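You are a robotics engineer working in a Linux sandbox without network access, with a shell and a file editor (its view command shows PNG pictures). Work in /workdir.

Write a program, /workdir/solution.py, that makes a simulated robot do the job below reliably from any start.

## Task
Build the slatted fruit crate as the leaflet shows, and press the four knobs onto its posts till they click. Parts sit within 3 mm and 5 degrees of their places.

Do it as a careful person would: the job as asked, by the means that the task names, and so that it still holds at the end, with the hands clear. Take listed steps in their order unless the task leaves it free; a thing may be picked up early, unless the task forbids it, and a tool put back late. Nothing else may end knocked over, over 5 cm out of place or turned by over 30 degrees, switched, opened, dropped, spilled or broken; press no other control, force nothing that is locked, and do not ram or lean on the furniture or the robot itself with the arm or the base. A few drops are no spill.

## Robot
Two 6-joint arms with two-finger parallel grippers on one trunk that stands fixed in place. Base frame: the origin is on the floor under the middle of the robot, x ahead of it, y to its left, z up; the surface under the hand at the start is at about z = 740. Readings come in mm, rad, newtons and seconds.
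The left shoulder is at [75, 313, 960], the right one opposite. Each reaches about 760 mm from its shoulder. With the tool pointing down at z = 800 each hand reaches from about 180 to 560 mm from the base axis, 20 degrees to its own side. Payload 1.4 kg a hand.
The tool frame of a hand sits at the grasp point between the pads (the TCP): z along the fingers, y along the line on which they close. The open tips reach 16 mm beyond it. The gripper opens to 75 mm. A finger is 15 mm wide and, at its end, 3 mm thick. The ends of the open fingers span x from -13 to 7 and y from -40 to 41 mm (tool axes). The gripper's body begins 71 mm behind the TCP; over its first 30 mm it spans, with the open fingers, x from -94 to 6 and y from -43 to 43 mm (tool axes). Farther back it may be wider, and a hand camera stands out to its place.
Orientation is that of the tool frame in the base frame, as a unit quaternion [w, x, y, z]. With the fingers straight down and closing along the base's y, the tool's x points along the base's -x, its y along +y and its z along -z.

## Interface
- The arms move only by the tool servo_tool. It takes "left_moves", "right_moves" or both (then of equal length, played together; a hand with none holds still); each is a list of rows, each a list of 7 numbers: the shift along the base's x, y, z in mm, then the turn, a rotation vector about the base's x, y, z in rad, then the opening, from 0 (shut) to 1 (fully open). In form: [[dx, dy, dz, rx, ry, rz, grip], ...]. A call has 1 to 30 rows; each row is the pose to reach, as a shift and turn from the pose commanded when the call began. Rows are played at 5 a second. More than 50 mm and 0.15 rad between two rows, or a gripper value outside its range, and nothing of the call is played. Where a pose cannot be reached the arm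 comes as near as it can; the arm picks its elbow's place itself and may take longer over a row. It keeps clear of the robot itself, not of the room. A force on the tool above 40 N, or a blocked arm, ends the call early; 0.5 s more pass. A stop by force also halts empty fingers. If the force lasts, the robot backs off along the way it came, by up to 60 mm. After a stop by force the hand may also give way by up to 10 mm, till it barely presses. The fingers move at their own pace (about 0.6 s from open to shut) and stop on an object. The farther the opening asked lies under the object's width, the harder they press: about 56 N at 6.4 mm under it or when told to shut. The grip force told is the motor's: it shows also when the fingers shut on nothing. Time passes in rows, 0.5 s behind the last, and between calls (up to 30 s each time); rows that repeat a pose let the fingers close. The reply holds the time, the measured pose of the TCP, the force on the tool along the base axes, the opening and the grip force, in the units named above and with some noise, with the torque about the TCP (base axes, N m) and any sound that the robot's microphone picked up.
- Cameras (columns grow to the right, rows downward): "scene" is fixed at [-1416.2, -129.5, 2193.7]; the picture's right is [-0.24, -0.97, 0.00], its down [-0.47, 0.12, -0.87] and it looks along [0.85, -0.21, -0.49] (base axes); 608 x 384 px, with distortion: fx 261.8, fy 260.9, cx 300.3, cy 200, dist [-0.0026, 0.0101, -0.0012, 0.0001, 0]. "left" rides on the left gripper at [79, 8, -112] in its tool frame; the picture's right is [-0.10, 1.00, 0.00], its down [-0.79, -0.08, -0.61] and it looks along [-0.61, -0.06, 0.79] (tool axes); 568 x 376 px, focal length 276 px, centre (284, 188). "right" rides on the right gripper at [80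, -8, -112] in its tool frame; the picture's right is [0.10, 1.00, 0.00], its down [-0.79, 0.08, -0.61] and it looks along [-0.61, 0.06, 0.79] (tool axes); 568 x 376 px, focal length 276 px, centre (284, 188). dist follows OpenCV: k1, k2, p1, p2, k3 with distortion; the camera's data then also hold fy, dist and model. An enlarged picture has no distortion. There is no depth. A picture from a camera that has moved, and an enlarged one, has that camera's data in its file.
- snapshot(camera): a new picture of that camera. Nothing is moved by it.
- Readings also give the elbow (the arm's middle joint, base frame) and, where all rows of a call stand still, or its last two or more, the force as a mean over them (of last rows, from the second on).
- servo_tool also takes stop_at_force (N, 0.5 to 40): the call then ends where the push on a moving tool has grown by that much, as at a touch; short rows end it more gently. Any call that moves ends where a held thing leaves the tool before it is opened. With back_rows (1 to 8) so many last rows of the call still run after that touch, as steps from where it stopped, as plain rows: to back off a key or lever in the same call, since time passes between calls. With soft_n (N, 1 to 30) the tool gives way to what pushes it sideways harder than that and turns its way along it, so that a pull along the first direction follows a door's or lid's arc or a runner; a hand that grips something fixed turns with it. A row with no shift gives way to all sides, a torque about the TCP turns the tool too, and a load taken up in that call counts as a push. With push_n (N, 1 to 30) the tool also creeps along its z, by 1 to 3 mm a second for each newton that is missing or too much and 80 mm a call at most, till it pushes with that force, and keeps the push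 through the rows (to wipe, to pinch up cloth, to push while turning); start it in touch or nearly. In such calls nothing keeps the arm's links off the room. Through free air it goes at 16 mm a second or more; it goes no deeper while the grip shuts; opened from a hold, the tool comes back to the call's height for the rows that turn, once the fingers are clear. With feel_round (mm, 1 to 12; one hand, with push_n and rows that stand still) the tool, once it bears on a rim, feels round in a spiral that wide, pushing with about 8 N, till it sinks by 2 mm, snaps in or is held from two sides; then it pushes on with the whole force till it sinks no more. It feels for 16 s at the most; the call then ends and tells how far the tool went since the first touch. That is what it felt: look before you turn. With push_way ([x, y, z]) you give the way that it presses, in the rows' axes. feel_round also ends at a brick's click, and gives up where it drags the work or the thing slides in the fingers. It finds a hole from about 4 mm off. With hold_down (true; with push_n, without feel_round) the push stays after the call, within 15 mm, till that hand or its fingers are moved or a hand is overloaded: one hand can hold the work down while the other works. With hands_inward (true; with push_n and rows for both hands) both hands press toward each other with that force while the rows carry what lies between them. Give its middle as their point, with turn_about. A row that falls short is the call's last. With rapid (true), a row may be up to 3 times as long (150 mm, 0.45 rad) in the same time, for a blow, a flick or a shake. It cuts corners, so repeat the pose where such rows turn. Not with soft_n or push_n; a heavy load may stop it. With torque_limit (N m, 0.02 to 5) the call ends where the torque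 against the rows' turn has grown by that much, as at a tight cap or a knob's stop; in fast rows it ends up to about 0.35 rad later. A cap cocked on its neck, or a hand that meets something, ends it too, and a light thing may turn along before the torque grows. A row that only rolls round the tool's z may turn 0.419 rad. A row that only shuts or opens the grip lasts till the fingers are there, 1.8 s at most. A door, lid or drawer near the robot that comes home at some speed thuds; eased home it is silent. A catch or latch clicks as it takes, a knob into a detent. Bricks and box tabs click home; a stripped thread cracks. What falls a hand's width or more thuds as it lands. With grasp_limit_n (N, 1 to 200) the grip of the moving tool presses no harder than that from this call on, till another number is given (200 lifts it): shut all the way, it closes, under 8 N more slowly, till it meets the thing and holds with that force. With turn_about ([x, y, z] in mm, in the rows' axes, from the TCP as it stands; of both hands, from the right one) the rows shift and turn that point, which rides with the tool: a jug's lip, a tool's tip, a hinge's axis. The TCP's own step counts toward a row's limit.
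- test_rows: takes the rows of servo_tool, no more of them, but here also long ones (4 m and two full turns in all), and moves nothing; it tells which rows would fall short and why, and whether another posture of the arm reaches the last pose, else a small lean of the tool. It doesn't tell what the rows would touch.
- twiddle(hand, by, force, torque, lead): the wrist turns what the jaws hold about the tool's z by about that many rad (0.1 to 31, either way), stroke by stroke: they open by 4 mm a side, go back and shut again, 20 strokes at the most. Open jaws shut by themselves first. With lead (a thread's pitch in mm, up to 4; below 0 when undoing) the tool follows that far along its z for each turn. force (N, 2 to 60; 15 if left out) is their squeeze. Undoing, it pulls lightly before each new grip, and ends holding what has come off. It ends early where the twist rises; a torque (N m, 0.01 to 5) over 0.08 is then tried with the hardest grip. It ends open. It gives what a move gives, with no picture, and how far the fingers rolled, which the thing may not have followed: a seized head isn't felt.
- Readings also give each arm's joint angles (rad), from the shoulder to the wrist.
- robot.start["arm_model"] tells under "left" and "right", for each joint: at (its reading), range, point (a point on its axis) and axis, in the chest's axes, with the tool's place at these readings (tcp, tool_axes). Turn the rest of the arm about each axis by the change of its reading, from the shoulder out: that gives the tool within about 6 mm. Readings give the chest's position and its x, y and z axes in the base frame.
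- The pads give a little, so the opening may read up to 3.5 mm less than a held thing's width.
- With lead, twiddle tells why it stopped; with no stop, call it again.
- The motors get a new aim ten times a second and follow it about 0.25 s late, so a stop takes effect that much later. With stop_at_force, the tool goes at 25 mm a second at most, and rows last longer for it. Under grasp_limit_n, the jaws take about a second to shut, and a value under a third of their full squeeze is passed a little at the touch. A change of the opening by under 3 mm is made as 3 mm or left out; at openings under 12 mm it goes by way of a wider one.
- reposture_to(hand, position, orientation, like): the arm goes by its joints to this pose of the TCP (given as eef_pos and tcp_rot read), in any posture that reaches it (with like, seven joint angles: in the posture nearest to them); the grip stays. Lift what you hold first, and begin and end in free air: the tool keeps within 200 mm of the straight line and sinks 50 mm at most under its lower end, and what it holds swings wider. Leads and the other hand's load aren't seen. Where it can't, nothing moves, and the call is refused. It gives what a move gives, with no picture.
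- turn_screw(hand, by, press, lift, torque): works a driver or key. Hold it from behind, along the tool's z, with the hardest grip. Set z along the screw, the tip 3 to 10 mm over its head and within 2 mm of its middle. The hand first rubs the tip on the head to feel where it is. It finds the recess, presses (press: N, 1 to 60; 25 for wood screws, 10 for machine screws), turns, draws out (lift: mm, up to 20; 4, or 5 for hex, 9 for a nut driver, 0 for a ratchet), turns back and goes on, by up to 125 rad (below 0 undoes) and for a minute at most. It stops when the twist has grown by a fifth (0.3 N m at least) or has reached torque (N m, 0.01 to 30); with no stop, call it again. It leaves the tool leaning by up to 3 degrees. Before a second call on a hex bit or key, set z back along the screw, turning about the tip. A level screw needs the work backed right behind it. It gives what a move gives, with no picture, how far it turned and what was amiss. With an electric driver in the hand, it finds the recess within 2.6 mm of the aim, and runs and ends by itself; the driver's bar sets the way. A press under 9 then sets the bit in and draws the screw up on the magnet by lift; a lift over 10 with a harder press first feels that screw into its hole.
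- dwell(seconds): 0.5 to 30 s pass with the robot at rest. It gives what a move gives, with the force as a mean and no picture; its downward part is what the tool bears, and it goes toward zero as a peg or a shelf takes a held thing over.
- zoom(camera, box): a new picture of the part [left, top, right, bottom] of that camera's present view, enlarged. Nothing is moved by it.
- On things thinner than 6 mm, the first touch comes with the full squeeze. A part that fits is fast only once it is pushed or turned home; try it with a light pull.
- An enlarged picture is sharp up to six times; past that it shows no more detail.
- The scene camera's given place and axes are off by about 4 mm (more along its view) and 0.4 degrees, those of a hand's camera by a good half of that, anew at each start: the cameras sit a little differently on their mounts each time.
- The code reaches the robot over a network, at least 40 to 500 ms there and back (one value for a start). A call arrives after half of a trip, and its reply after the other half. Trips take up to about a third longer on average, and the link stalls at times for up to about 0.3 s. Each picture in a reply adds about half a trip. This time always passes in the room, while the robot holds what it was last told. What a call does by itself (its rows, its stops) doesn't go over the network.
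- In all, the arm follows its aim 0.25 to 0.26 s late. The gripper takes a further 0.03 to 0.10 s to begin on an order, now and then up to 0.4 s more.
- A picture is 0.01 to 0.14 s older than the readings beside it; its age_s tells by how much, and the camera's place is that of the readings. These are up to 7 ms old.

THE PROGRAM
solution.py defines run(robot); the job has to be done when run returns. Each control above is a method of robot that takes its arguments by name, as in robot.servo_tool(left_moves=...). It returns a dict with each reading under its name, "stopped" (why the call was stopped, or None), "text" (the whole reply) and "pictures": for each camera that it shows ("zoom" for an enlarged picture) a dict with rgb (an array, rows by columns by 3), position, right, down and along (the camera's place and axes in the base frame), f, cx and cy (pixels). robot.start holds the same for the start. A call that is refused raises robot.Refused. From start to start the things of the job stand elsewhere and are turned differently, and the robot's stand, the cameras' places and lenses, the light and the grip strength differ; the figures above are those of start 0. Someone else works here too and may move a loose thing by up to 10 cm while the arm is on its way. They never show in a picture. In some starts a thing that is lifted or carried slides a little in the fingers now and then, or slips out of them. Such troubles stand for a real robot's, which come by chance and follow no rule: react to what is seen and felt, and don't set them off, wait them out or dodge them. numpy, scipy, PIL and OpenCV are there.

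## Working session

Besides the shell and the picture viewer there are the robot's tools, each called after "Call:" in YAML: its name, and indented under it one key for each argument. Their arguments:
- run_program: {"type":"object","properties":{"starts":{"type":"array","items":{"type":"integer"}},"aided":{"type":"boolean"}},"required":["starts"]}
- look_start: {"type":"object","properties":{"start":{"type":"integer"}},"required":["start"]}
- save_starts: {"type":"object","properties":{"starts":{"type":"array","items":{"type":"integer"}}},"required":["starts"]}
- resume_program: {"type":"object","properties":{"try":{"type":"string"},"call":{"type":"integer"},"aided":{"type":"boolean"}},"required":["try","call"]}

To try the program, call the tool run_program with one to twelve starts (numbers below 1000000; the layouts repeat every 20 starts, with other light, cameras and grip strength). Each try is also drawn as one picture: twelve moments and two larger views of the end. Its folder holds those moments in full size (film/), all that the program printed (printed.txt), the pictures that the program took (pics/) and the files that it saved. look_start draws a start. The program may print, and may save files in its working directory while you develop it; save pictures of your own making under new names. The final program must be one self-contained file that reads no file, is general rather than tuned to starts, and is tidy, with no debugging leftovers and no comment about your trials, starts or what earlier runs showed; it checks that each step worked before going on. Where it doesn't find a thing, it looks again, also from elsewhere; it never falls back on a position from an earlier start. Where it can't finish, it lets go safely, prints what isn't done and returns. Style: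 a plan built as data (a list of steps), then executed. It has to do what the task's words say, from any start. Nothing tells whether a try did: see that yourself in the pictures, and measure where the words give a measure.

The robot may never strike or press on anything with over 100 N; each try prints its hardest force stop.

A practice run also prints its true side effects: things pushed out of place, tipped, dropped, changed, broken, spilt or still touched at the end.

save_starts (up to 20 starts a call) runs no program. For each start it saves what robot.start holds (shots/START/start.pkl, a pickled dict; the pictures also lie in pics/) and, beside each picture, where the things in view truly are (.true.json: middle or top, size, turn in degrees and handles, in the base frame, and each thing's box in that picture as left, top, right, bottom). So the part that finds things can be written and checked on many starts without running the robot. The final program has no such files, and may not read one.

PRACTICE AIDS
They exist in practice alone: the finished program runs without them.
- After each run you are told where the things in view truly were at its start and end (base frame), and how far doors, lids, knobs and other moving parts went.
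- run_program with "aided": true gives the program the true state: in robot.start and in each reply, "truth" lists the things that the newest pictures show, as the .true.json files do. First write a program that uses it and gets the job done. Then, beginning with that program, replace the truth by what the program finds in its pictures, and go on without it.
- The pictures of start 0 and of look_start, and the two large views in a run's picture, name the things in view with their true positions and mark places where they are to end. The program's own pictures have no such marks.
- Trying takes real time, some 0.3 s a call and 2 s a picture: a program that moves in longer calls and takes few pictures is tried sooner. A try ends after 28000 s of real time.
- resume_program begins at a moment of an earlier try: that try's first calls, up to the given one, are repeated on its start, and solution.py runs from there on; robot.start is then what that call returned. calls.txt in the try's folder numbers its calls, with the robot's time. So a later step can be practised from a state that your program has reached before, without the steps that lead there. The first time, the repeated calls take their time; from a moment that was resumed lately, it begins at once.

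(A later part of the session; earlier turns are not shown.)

View /workdir/dev/t.png

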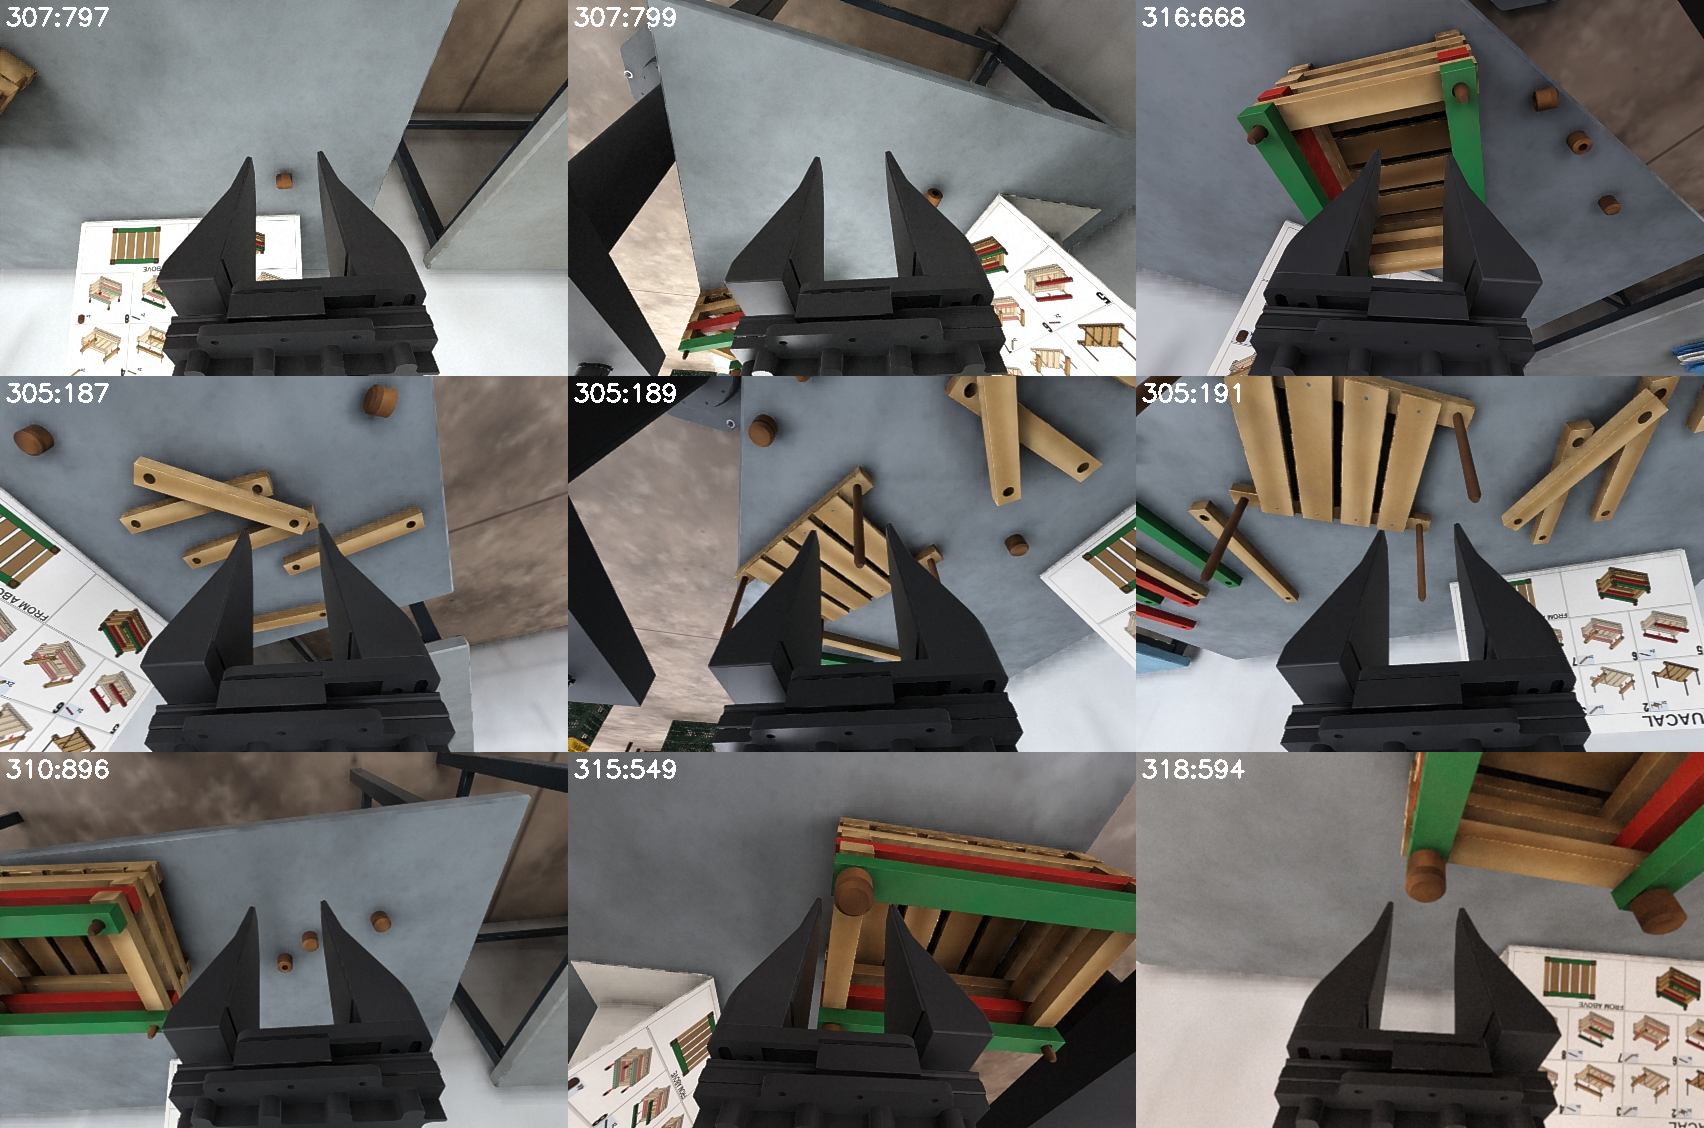

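```bash
cd /workdir && export OMP_NUM_THREADS=1 OPENBLAS_NUM_THREADS=1 && sed -n '/^\[38[0-9]\]/,/^\[45[0-9]\]/p' runs/017_start310/notes.txt | grep -v "line up\|  at \|look" | cut -c1-150 | head -30; echo; sed -n '/^\[14[0-9]\]/,/^\[183\]/p' runs/017_start305/notes.txt | grep -v "line up\|  at \|look" | cut -c1-150 | head -20; echo; grep -n -B8 "does not get to\|stopped: [^N]" runs/017_start315/notes.txt | cut -c1-170 | head -40
```

```text
[388] amiss {long plain slat: array([632.5 ,   0.43])}
[388] gone {long plain slat: array([632.56,   0.43])}
[388]   found long plain slat [ 559. -375.  749.] 179.0 
[388] gone {long plain slat: array([632.46,   0.43])}
[388]   found knob [ 442. -370.  752.] 26.0 
[388] gone {knob: array([111.13,   0.4 ])}
[390]   found long plain slat [ 558. -375.  749.] 179.0 
[390] gone {long plain slat: array([631.62,   0.35])}
[390]   found knob [ 448. -369.  752.] 75.0 
[390] gone {knob: array([111.53,   0.34])}
[390] entered [ -0.4  -0.2 -14.6  -0.5  -0.2 -13.9] [ 5.7 -7.4  0.2] None
[392]   release 6 above the seat [-1.   0.1 -0.1]
[395]   found long plain slat [ 560. -376.  749.] 180.0 
[395] gone {long plain slat: array([633.4 ,   0.55])}
[395]   found knob [ 448. -372.  752.] 153.0 
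[395] gone {knob: array([110.03,   0.4 ])}
[395] seated short plain slat [ 0.  -0.3  1.6] [-0.6 -0.1  0.1] [237.09   0.98]
[398]   found long plain slat [ 560. -377.  749.] -180.0 
[404] amiss {long green slat: array([558.3 ,   0.23])}
[404] gone {long green slat: array([558.9 ,   0.23])}
[404]   found long green slat [ 330. -365.  749.] 91.0 
[404] gone {long green slat: array([558.77,   0.23])}
[406]   found long green slat [ 332. -371.  749.] 90.0 
[429] amiss {long green slat: array([491.15,   0.25]), long red slat: array([487.42,   0.  ])}
[429] gone {long green slat: array([491.44,   0.25]), long red slat: array([481.41,   0.  ])}
[429]   found knob [463. 278. 752.] -157.0 
[429] gone {knob: array([97.53,  0.69])}
[433]   found knob [464. 278. 752.] 170.0 
[443] amiss {knob: array([100.32,   0.44])}
[445] FAIL two long plain slats: not found: long green slat, long red slat

[142] amiss {knob: array([110.57,   0.21])}
[142] crate place [448.   -40.     1.15] cost 1.71 []
[142] pull right [-114.   80.  110.] to [448. -40.] 66.0
[146] amiss {crate: array([1815.38,    0.3 ])}
[146] FAIL bring the floor within reach: the crate is no longer where it was
[148] crate place [448.   -40.     1.15] cost 1.80 []
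[148] pull right [-114.   80.  110.] to [448. -40.] 66.0
[159] crate place [448.   -40.     1.04] cost 1.70 []
[159] pull right [-114.  -79.  110.] to [448. -40.] 59.0
[170] crate place [453.81 -45.88   1.02] cost 0.46 []
[170] take left short plain slat [524. 151. 749.] hold [-35.   0.  11.] 0.15
[173] amiss {long plain slat: array([281.92,   0.37])}
[173] gone {long plain slat: array([280.85,   0.38])}
[182] INJECT drop short plain slat [540. 160. 839.]
[183] lost at [540. 160. 839.]

63-[83]   look l [-0.3  1.8  0. ] s95 s100 s100 s81
64-[83] FAIL first two short slats: the short plain slat is no longer where it was
65-[85] take left short plain slat [546. 175. 749.] hold [-20.   0.  12.] 0.45
66-[87]   look l [-0.6  1.1 -0.2] s100 s100 s91 s0
67-[89]   look l [-0.3  1.2 -0. ] s98 s100 s100 s2
68-[91]   look l [-0.2 -0.3 -0. ] s97 s100 s100 s4
69-[93]   look l [ 0.4 -0.8  2.7] s96 s99 s91 s1
70-[93]   at short plain slat [  0.3   0.  -14.9] [-0.9 -0.3  0.3]
71:[94] stopped: stopped in row 3 (left hand): the force on the tool passed its limit at 41 N (the readings are from after the stop); the commanded pose is now the measur
72:[94] FAIL first two short slats: the arm does not get to the short plain slat
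```

```bash
cd /workdir && ls && ls src dev && wc -l src/*.py && ls runs | tail -12
```

```text
dev
pics
runs
shots
solution.py
src
start0
dev:
base0.py
build.py
calib.py
cams1.pkl
cams4.pkl
cams6.pkl
classes.py
colours.py
det1.py
dry.py
dry2.py
dry3.py
edges.json
edges.py
fit1.py
k2.py
k3.py
kin.py
layouts.png
layouts.py
lib.py
motion1.py
note.py
ov0.py
ov1.py
probe1.py
raw.py
recorder.py
refit.py
render.py
replay.py
resume.py
seek.py
show.py
snap.py
sub.py
surveys.py
t.png
t2.png
table_extent.py
tile.py
tips.py
x_drop.py
x_inject.py
x_keepout.py
x_knob.py

src:
a_geometry.py
b_picture.py
c_arm.py
d_world.py
e_search.py
f_rig.py
g_planner.py
h_builder.py
z_run.py
   240 src/a_geometry.py
    93 src/b_picture.py
   119 src/c_arm.py
   374 src/d_world.py
   227 src/e_search.py
   198 src/f_rig.py
   357 src/g_planner.py
   461 src/h_builder.py
    10 src/z_run.py
  2079 total
015_start214
016_start202
016_start208
016_start212
017_start301
017_start305
017_start307
017_start310
017_start315
017_start316
017_start318
017_start319
```

```bash
cd /workdir && cat src/a_geometry.py src/b_picture.py src/c_arm.py
```

```text
"""Builds the slatted fruit crate and presses the four knobs onto its posts.

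The arms' readings are too coarse to thread a slat onto two posts, so every
step is guided by the hand cameras: a 3D model of all parts is fitted to the
edges in each picture, and one Kalman filter keeps the parts' poses together
with the arms' errors. The job is a list of steps (PLAN) that Builder executes.
Lengths are in mm and angles in rad; poses are 4 x 4 matrices.
"""
import functools
import itertools
from collections import namedtuple

import cv2
import numpy as np

HANDS = ("left", "right")
TABLE_Z = 740.0
SLAT_WIDTH, SLAT_HEIGHT = 24.0, 18.0
HOLE_RADIUS, HOLE_INSET = 6.0, 15.0
SLAT_LENGTH = {"short": 190.0, "long": 260.0}
POST_X, POST_Y = 115.0, 80.0
POST_RADIUS, POST_TOP = 5.0, 139.0
RUNNER_HEIGHT = 15.0
KNOB_RADIUS, KNOB_HEIGHT, KNOB_DEPTH = 12.0, 24.0, 14.5
BACKGROUND, WOOD, BROWN, RED, GREEN, BLACK = range(6)
UP = np.array([0.0, 0.0, 1.0])


# ---------------------------------------------------------------- geometry

def rot(vector):
    return cv2.Rodrigues(np.asarray(vector, float))[0]


def rotvec(matrix):
    return cv2.Rodrigues(np.ascontiguousarray(matrix[:3, :3]))[0].ravel()


def frame(position=(0, 0, 0), rotation=np.eye(3)):
    pose = np.eye(4)
    pose[:3, :3], pose[:3, 3] = rotation, position
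    return pose


def flat(x, y, z, yaw):
    """A level pose, or many of them."""
    x, y, z, yaw = np.broadcast_arrays(x, y, z, yaw)
    cos, sin, zero = np.cos(yaw), np.sin(yaw), np.zeros(yaw.shape)
    rows = [cos, -sin, zero, x, sin, cos, zero, y, zero, zero, zero + 1, z, zero, zero, zero, zero + 1]
    return np.stack(rows, axis=-1).reshape(*yaw.shape, 4, 4)


def grid(*axes):
    return np.stack(np.meshgrid(*axes, indexing="ij"), axis=-1).reshape(-1, len(axes)).astype(float)


def inv(pose):
    return frame(-pose[:3, :3].T @ pose[:3, 3], pose[:3, :3].T)


def apply(pose, points):
    """Points taken through a pose, or through each of many poses."""
    shift = pose[:3, 3] if pose.ndim == 2 else pose[..., None, :3, 3]
    return np.asarray(points, float) @ np.swapaxes(pose[..., :3, :3], -1, -2) + shift


def yaw_of(pose):
    return np.arctan2(pose[..., 1, 0], pose[..., 0, 0])


def wrap(angle, period=2 * np.pi):
    return (angle + period / 2) % period - period / 2


def norm(vectors):
    return np.linalg.norm(vectors, axis=-1)


def unit(vectors):
    return vectors / (norm(vectors)[..., None] + 1e-12)


def difference(goal, pose):
    """The shift and the turn, in base axes, that take pose to goal."""
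    return np.r_[goal[:3, 3] - pose[:3, 3], rotvec(goal[:3, :3] @ pose[:3, :3].T)]


def displaced(pose, step):
    return frame(pose[:3, 3] + step[:3], rot(step[3:]) @ pose[:3, :3])


def raised(pose, height):
    return frame(UP * height) @ pose


def line(start, goal, step, turn=0.11):
    """Poses along the straight way to goal, at most step and turn apart."""
    way = difference(goal, start)
    count = int(max(norm(way[:3]) / step, norm(way[3:]) / turn)) + 1
    return [displaced(start, way * k / count) for k in range(1, count + 1)]


def twists(axes, centre):
    """Twists (6 x 6) of shifts along three axes and of turns about them at centre."""
    return np.block([[axes, np.cross(centre, axes.T).T], [np.zeros((3, 3)), axes]])


def tool_down(heading, tilt=0.0):
    """Fingers down, camera looking toward heading, tips swung that way by tilt."""
    return rot(UP * heading) @ rot((0, -tilt, 0)) @ np.diag([-1.0, 1.0, -1.0])


class Solid:
    """A convex solid through stacked polygons, with sample points on its edges."""

    def __init__(self, rings, colour, spacing=3.0):
        rings = np.asarray(rings, float)
        self.colour = colour
        self.corners = rings.reshape(-1, 3)
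        self.centre = self.corners.mean(0)
        self.radius = norm(self.corners - self.centre).max()
        bands, n = len(rings) - 1, rings.shape[1]
        ahead = np.roll(rings, -1, axis=1)
        sides = unit(np.cross(ahead[:-1] - rings[:-1], rings[1:] - rings[:-1]))
        self.normals = np.vstack([sides.reshape(-1, 3), -UP, UP])
        self.offsets = (self.normals @ self.corners.T).max(1)
        edges = []
        for k, i in itertools.product(range(bands + 1), range(n)):
            below = (k - 1) * n + i if k else bands * n
            above = k * n + i if k < bands else bands * n + 1
            edges.append((rings[k, i], ahead[k, i], below, above))
            if k < bands:
                edges.append((rings[k, i], rings[k + 1, i], k * n + (i - 1) % n, k * n + i))
        points, steps, faces = [], [], []
        for a, b, *pair in edges:
            count = max(1, round(norm(b - a) / spacing))
            points += [a + (b - a) * (j + 0.5) / count for j in range(count)]
            steps += [(b - a) / count] * count
            faces += [pair] * count
        self.points, self.steps, self.faces = np.array(points), np.array(steps), np.array(faces)
        self.sharp = (self.normals[self.faces[:, 0]] * self.normals[self.faces[:, 1]]).sum(1) < 0.3

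    def hit(self, origin, rays):
        """How far each unit ray goes before it enters the solid (inf if it misses), and by which face."""
        distance, face = np.full(len(rays), np.inf), np.zeros(len(rays), int)
        to_centre = self.centre - origin
        near = np.flatnonzero(to_centre @ to_centre - (rays @ to_centre) ** 2 < self.radius ** 2)
        slope = rays[near] @ self.normals.T
        t = (self.offsets - self.normals @ origin) / np.where(np.abs(slope) < 1e-9, 1e-9, slope)
        entries = np.where(slope < 0, t, -np.inf)
        enter, leave = entries.max(1), np.where(slope < 0, np.inf, t).min(1)
        distance[near] = np.where((enter < leave) & (enter > 0), enter, np.inf)
        face[near] = entries.argmax(1)
        return distance, face

    def clearance(self, points):
        """A lower bound of the points' distances from the solid; negative inside."""
        return (points @ self.normals.T - self.offsets).max(-1)


def rectangle(x0, x1, y0, y1, z):
    return [(x0, y0, z), (x1, y0, z), (x1, y1, z), (x0, y1, z)]


def circle(x, y, z, radius, n=20):
    angles = np.arange(n) * 2 * np.pi / n
    return np.c_[x + radius * np.cos(angles), y + radius * np.sin(angles), np.full(n, z)]


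def box(x, y, length, width, z0, z1, colour):
    outline = (x - length / 2, x + length / 2, y - width / 2, y + width / 2)
    return Solid([rectangle(*outline, z0), rectangle(*outline, z1)], colour)


def turned(x, y, profile, colour):
    return Solid([circle(x, y, z, radius) for z, radius in profile], colour)


POSTS = [(i * POST_X, j * POST_Y) for i, j in ((1, 1), (1, -1), (-1, -1), (-1, 1))]


def crate_solids():
    """The crate floor; its origin lies on the table and its x runs along the runners."""
    runners = [box(0, j * POST_Y, 260, 24, 0, RUNNER_HEIGHT, WOOD) for j in (-1, 1)]
    boards = [box(i * 50.0, 0, 39.6, 183.6, RUNNER_HEIGHT, RUNNER_HEIGHT + 6, WOOD) for i in (-1.5, -0.5, 0.5, 1.5)]
    gaps = [box(0, 0, 150, 182, RUNNER_HEIGHT, RUNNER_HEIGHT + 5.5, BLACK)]
    profile = [(RUNNER_HEIGHT, POST_RADIUS), (POST_TOP - 6, POST_RADIUS), (POST_TOP, 3.0)]
    return runners + boards + gaps + [turned(x, y, profile, BROWN) for x, y in POSTS]


def knob_solids():
    half = KNOB_HEIGHT / 2
    return [turned(0, 0, [(-half, KNOB_RADIUS), (half - 3, KNOB_RADIUS), (half, KNOB_RADIUS - 3)], BROWN)]


@functools.lru_cache(None)
def gripper_solids(opening):
    """Rail and fingers in the tool frame."""
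    solids = [box(-43.5, 0, 101, 88, -101, -64, BLACK)]
    sections = [(-66, -94, 29.0), (-48, -62, 23.0), (-18, -26, 9.0), (16, -5, 3.0)]
    for side, pair in itertools.product((-1, 1), zip(sections, sections[1:])):
        rings = [rectangle(back, 7, *sorted((side * opening / 2, side * (opening / 2 + thick))), z)
                 for z, back, thick in pair]
        solids.append(Solid(rings, BLACK, spacing=8.0))
    return solids


WRIST = turned(-44, 0, [(-250, 45.0), (-101, 34.0)], BLACK)
CAMERA = [box(79, 0, 44, 50, -136, -94, BLACK), box(20, 0, 100, 30, -134, -114, BLACK)]


class Part:
    """A part. Its pose (None while unknown) is relative to its parent: the table (None), an arm or the crate.

    It has a seat once it is known to sit in its place on the crate.
    """

    def __init__(self, kind, colour):
        self.kind, self.colour = kind, colour
        self.parent = self.pose = self.last_pose = self.slot = None
        self.seat = None
        self.rims = np.zeros((0, 2, 3))
        if kind == "crate":
            self.solids, self.size = crate_solids(), np.array([260.0, 184.0, POST_TOP])
        elif kind == "knob":
            self.solids, self.size = knob_solids(), np.full(3, KNOB_HEIGHT)
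        else:
            self.size = np.array([SLAT_LENGTH[kind], SLAT_WIDTH, SLAT_HEIGHT])
            self.solids = [box(0, 0, *self.size[:2], -SLAT_HEIGHT / 2, SLAT_HEIGHT / 2, colour)]
            self.holes = np.array([(i * (self.size[0] / 2 - HOLE_INSET), 0, 0) for i in (-1, 1)])
            rims = [circle(x, 0, z * SLAT_HEIGHT / 2, HOLE_RADIUS, 16)[::z]
                    for x in self.holes[:, 0] for z in (-1, 1)]
            self.rims = np.vstack([np.stack([r, (np.roll(r, -1, 0) - np.roll(r, 1, 0)) / 2], 1) for r in rims])
        points = np.vstack([p for solid in self.solids for p in (solid.corners, solid.points)])
        self.cloud = points[np.unique(points // 4, axis=0, return_index=True)[1]]

    def __repr__(self):
        name = {WOOD: "plain ", RED: "red ", GREEN: "green "}.get(self.colour)
        return f"{self.kind} {name}slat" if self.kind in SLAT_LENGTH else self.kind


# ---------------------------------------------------------------- pictures

# log(R/G), log(B/G) and log brightness of each colour's lit face, relative to the table
SHADES = np.array([(0, 0, -0.2), (0.25, -0.44, 0.15), (0.42, -0.40, -0.4),
                   (1.15, -0.18, -0.45), (-0.75, -0.53, -0.7), (0, 0, -1.2)])


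def lookup(image, pixels):
    """Bilinear samples of an image at pixels (rows x columns x 2)."""
    return cv2.remap(image, (pixels - 0.5).astype(np.float32), None, cv2.INTER_LINEAR,
                     borderMode=cv2.BORDER_REPLICATE)


class Picture:
    """A hand camera's picture, with its colours measured against the grey of the table."""

    def __init__(self, data, grey=None):
        self.f, self.centre = data["f"], np.array([data["cx"], data["cy"]])
        self.read_pose = frame(data["position"], rot(rotvec(np.array([data[k] for k in ("right", "down", "along")]).T)))
        rgb = data["rgb"]
        if data.get("dist") is not None:
            lens = np.array([[self.f, 0, data["cx"]], [0, data.get("fy", self.f), data["cy"]], [0, 0, 1]])
            ideal = np.array([[self.f, 0, data["cx"]], [0, self.f, data["cy"]], [0, 0, 1]])
            rgb = cv2.undistort(rgb, lens, np.array(data["dist"], float), None, ideal)
        self.size = np.array(rgb.shape[1::-1])
        self.rgb = cv2.GaussianBlur(rgb.astype(np.float32), (0, 0), 0.6)
        logs = np.log(self.rgb + 8)
        shades = np.dstack([logs[..., 0] - logs[..., 1], logs[..., 2] - logs[..., 1], logs.mean(2)])
        if grey is None:
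            table = (norm(shades[..., :2]) < 0.22) & (shades[..., 2] > 4.3) & (shades[..., 2] < 5.15)
            grey = np.median(shades[table], axis=0) if table.sum() > 500 else np.array([0, 0, 4.8])
        self.grey = grey
        self.shades = (shades - grey).astype(np.float32)
        red, blue, _ = cv2.split(cv2.GaussianBlur(self.shades, (0, 0), 0.7))
        is_red = np.clip((red - 0.55) / 0.25, 0, 1)
        is_green = np.clip((-red - blue - 0.35) / 0.4, 0, 1) * (red < -0.1) * (blue < -0.05)
        is_wood = np.clip((-blue - 0.16) / 0.14, 0, 1) * (red > 0.03) * (1 - is_red)
        none = np.zeros_like(red)
        self.maps = np.stack([none, is_wood, is_wood, is_red, is_green, none])

    def project(self, points):
        """Pixels of points given in the camera's frame."""
        return self.f * points[..., :2] / np.maximum(points[..., 2:], 1.0) + self.centre

    def rays(self, pixels):
        slopes = (np.asarray(pixels, float) - self.centre) / self.f
        return unit(np.concatenate([slopes, np.ones_like(slopes[..., :1])], axis=-1))

    def contains(self, pixels, margin=0):
        return ((pixels >= margin) & (pixels < self.size - margin)).all(-1)

    def cover(self, solids, pose, margin):
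        """Mask of solids whose frame has the given pose in the camera's frame, grown by margin pixels."""
        mask = np.zeros(self.size[::-1], np.uint8)
        for solid in solids:
            points = apply(pose, np.vstack([solid.corners, solid.points]))
            points = points[points[:, 2] > 15]
            if len(points) > 2:
                outline = cv2.convexHull(np.clip(self.project(points), -9000, 9000).astype(np.int32))
                cv2.fillConvexPoly(mask, outline, 1)
        size = 2 * int(margin) + 1
        return cv2.dilate(mask, cv2.getStructuringElement(cv2.MORPH_ELLIPSE, (size, size))).astype(bool)

    def profiles(self, edges, pixels, span):
        """Along each model edge point's normal, in half pixels: the colours, and how like that edge the picture is."""
        line = pixels[:, None] + np.arange(-span - 2, span + 2.1, 0.5)[:, None] * edges.normal[:, None]
        along = (edges.normal[:, ::-1] * (1, -1))[:, None]
        shades, rgb = (sum(lookup(image, line + k * along) for k in (-1, 0, 1)) / 3
                       for image in (self.shades, self.rgb))
        inner, outer = shades[:, :-8], shades[:, 8:]
        expected = edges.outside - edges.inside
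        weighted = expected * edges.trust
        contrast = ((outer - inner) * weighted[:, None]).sum(2) / (expected * weighted).sum(1)[:, None]
        slack = 0.12 + 0.3 * norm(edges.inside[:, :2])
        misfit = norm(inner[..., :2] - edges.inside[:, None, :2]) / slack[:, None]
        return rgb, np.tanh(1.3 * contrast) * np.exp(-0.5 * misfit ** 2)

    def find_edges(self, edges, pixels, reach):
        """For each model edge point, the offset along its normal to the real edge, and how well that matches."""
        span = int(np.ceil(reach.max())) + 2
        rgb, quality = self.profiles(edges, pixels, span)
        offsets = np.arange(-span, span + 0.1, 0.5)
        nearness = np.exp(-0.8 * (offsets / reach[:, None]) ** 2) * (np.abs(offsets) <= reach[:, None])
        best, rows = (quality * nearness).argmax(1), np.arange(len(pixels))

        direction = unit(rgb[rows, best + 8] - rgb[rows, best])
        slope = ((rgb[:, 2:] - rgb[:, :-2]) * direction[:, None]).sum(2)
        window = best[:, None] + np.arange(7)
        peak = np.clip(window[rows, slope[rows[:, None], window].argmax(1)], 1, slope.shape[1] - 2)
        before, top, after = (slope[rows, peak + k] for k in (-1, 0, 1))
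        fine = np.clip((after - before) / np.maximum(2 * (2 * top - before - after), 1e-3), -1, 1)
        return -span - 2 + 0.5 * (peak + 1 + fine), np.clip(quality[rows, best], 0, 1) * (top > 1.5)

# ---------------------------------------------------------------- arms

JOINTS = [0, 1, 3, 4, 5, 6]
# An arm's unknown errors: where it stands, its joints' zeros, their sag and
# their present play, and how its camera sits on the gripper.
STAND, ZERO, SAG, PLAY, MOUNT = slice(0, 3), slice(3, 9), slice(9, 15), slice(15, 21), slice(21, 27)
ARM_SIGMA = np.r_[1.0, 1.0, 3.0, [0.012] * 3, [0.035] * 3, [0.004] * 6, [0.004] * 3, [0.012] * 3,
                  [2.5] * 3, [0.004] * 3]
# The robot keeps its hands off the bar that carries its arms: these points of a hand stay so far from it.
HAND_POINTS, BAR_GAP = [(-38, 0, 0), (-20, 0, -85), (38, 0, -115)], 88.0
REACH_MARGIN = 0.1


def cross_matrices(axes):
    return np.cross(np.eye(3), axes[:, None, :])


class Arm:
    """One arm: its kinematics, its last readings and the estimate of its errors."""

    def __init__(self, hand, start):
        self.hand, self.side = hand, 1 if hand == "left" else -1
        model = start["arm_model"][hand]
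        chest = frame(start["chest position"], np.array(start["chest axes"]).T)
        self.home, self.limits = np.array(model["at"])[JOINTS], np.array(model["range"])[JOINTS]
        self.points = apply(chest, np.array(model["point"])[JOINTS])
        self.axes = unit(np.array(model["axis"])[JOINTS] @ chest[:3, :3].T)
        self.crosses = cross_matrices(self.axes)
        self.home_pose = frame(start[hand + "_eef_pos"],
                               rot(rotvec(chest[:3, :3] @ np.array(model["tool_axes"]).T)))
        tool, points, _ = self.chain(np.array([0, 0, 1, 1, 1, 0]) * np.pi / 2)
        self.shoulder = points[0]
        self.bar_corner = np.abs(self.shoulder) + (89, 129, -113)
        self.offset, upper, fore, link = np.diff(points[:5], axis=0)
        self.upper, self.fore, self.link = norm(upper), norm(fore), -link[2]
        self.straight_elbow = np.arctan2(fore[2], fore[0])
        self.wrist = apply(inv(tool), (*points[5, :2], points[4, 2]))
        self.mount = inv(self.home_pose) @ Picture(start["pictures"][hand]).read_pose
        self.errors, self.slot = np.zeros(len(ARM_SIGMA)), None
        self.grip, self.load = 1.0, None
        self.read(start)

    def read(self, reply):
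        w, *vector = unit(np.array(reply[self.hand + "_tcp_rot"], float))
        turn = unit(np.array(vector)) * 2 * np.arctan2(norm(vector), w)
        self.read_pose = frame(reply[self.hand + "_eef_pos"], rot(turn))
        self.angles = np.array(reply[self.hand + "_joint angles"])[JOINTS]
        self.opening = round(reply[self.hand + "_opening"])
        self.force = np.array(reply[self.hand + "_wrist_force"])

    def chain(self, angles):
        """The tool's pose and the joints' points and axes at these angles."""
        turn = (angles - self.home)[:, None, None]
        turns = np.eye(3) + np.sin(turn) * self.crosses + (1 - np.cos(turn)) * self.crosses @ self.crosses
        rotation, shift = np.eye(3), np.zeros(3)
        points, axes = np.empty((6, 3)), np.empty((6, 3))
        for i in range(6):
            points[i], axes[i] = rotation @ self.points[i] + shift, rotation @ self.axes[i]
            rotation = rotation @ turns[i]
            shift = points[i] - rotation @ self.points[i]
        return frame(shift, rotation) @ self.home_pose, points, axes

    def solve(self, poses):
        """Joint angles for tool poses, and their margin (rad) from the limits, a straight elbow and the robot's body."""
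        x, y, z, position = np.moveaxis(poses[..., :3, :], -1, 0)
        wrist = position + poses[..., :3, :3] @ self.wrist - self.shoulder
        outward = unit(wrist * (1, 1, 0))
        pitch = np.arctan2((z * outward).sum(-1), z[..., 2]) % (2 * np.pi)
        out = norm(wrist[..., :2]) - self.offset[0] - self.link * np.sin(pitch)
        up = wrist[..., 2] - self.offset[2] - self.link * np.cos(pitch)
        cosine = (out ** 2 + up ** 2 - self.upper ** 2 - self.fore ** 2) / (2 * self.upper * self.fore)
        bend = np.arccos(np.clip(cosine, -1, 1))
        lean = np.arctan2(out, up) - np.arctan2(self.fore * np.sin(bend), self.upper + self.fore * np.cos(bend))
        elbow = bend + self.straight_elbow
        back = outward * np.cos(pitch)[..., None] - UP * np.sin(pitch)[..., None]
        angles = np.stack([-self.side * np.arctan2(wrist[..., 1], wrist[..., 0]), lean, elbow, pitch - lean - elbow,
                           np.pi / 2 + self.side * np.arcsin(np.clip(np.cross(outward, z)[..., 2], -1, 1)),
                           self.side * np.arctan2((back * y).sum(-1), (back * x).sum(-1))], axis=-1)
        room = np.minimum(angles - self.limits[:, 0], self.limits[:, 1] - angles).min(-1)
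        gap = norm(np.maximum(np.abs(apply(poses, HAND_POINTS)) - self.bar_corner, 0)).min(-1) - BAR_GAP
        return angles, np.min([room, bend / 3 - np.maximum(cosine - 1, 0), REACH_MARGIN + gap / 150], axis=0)

    def moments(self, angles):
        """Each joint's load by gravity, in arbitrary units near 1."""
        pose, points, axes = self.chain(angles)
        masses = [(2, points[2], 1.0), (3, points[3], 0.8), (6, apply(pose, (-44, 0, -100)), 1.0)]
        return sum(weight * (np.cross(place - points, -UP) * axes).sum(1) * (np.arange(6) < last)
                   for last, place, weight in masses) / np.array([1, 800, 400, 150, 100, 100])

    def joint_errors(self, angles):
        return self.errors[ZERO] + self.errors[SAG] * self.moments(angles) + self.errors[PLAY]

    def correction(self, angles):
        """Takes a pose that is read at these angles to where it truly is."""
        true = self.chain(angles + self.joint_errors(angles))[0]
        return frame(self.errors[STAND]) @ true @ inv(self.chain(angles)[0])

    def tool(self):
        return self.correction(self.angles) @ self.read_pose

    def as_read(self, pose):
        """What the readings will say when the tool truly is at pose."""
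        angles = self.solve(frame(-self.errors[STAND]) @ pose)[0]
        return inv(self.correction(angles - self.joint_errors(angles))) @ pose

    def camera_in_tool(self):
        return displaced(self.mount, self.errors[MOUNT])

    def camera(self):
        return self.tool() @ self.camera_in_tool()

    def jacobian(self, of_camera):
        """Twists of the tool, or of its camera, per unit of each error."""
        _, points, axes = self.chain(self.angles)
        joints = np.vstack([np.cross(points, axes).T, axes.T])
        mount = twists(self.tool()[:3, :3], self.camera()[:3, 3]) * of_camera
        return np.hstack([np.eye(6, 3), joints, joints * self.moments(self.angles), joints, mount])
```

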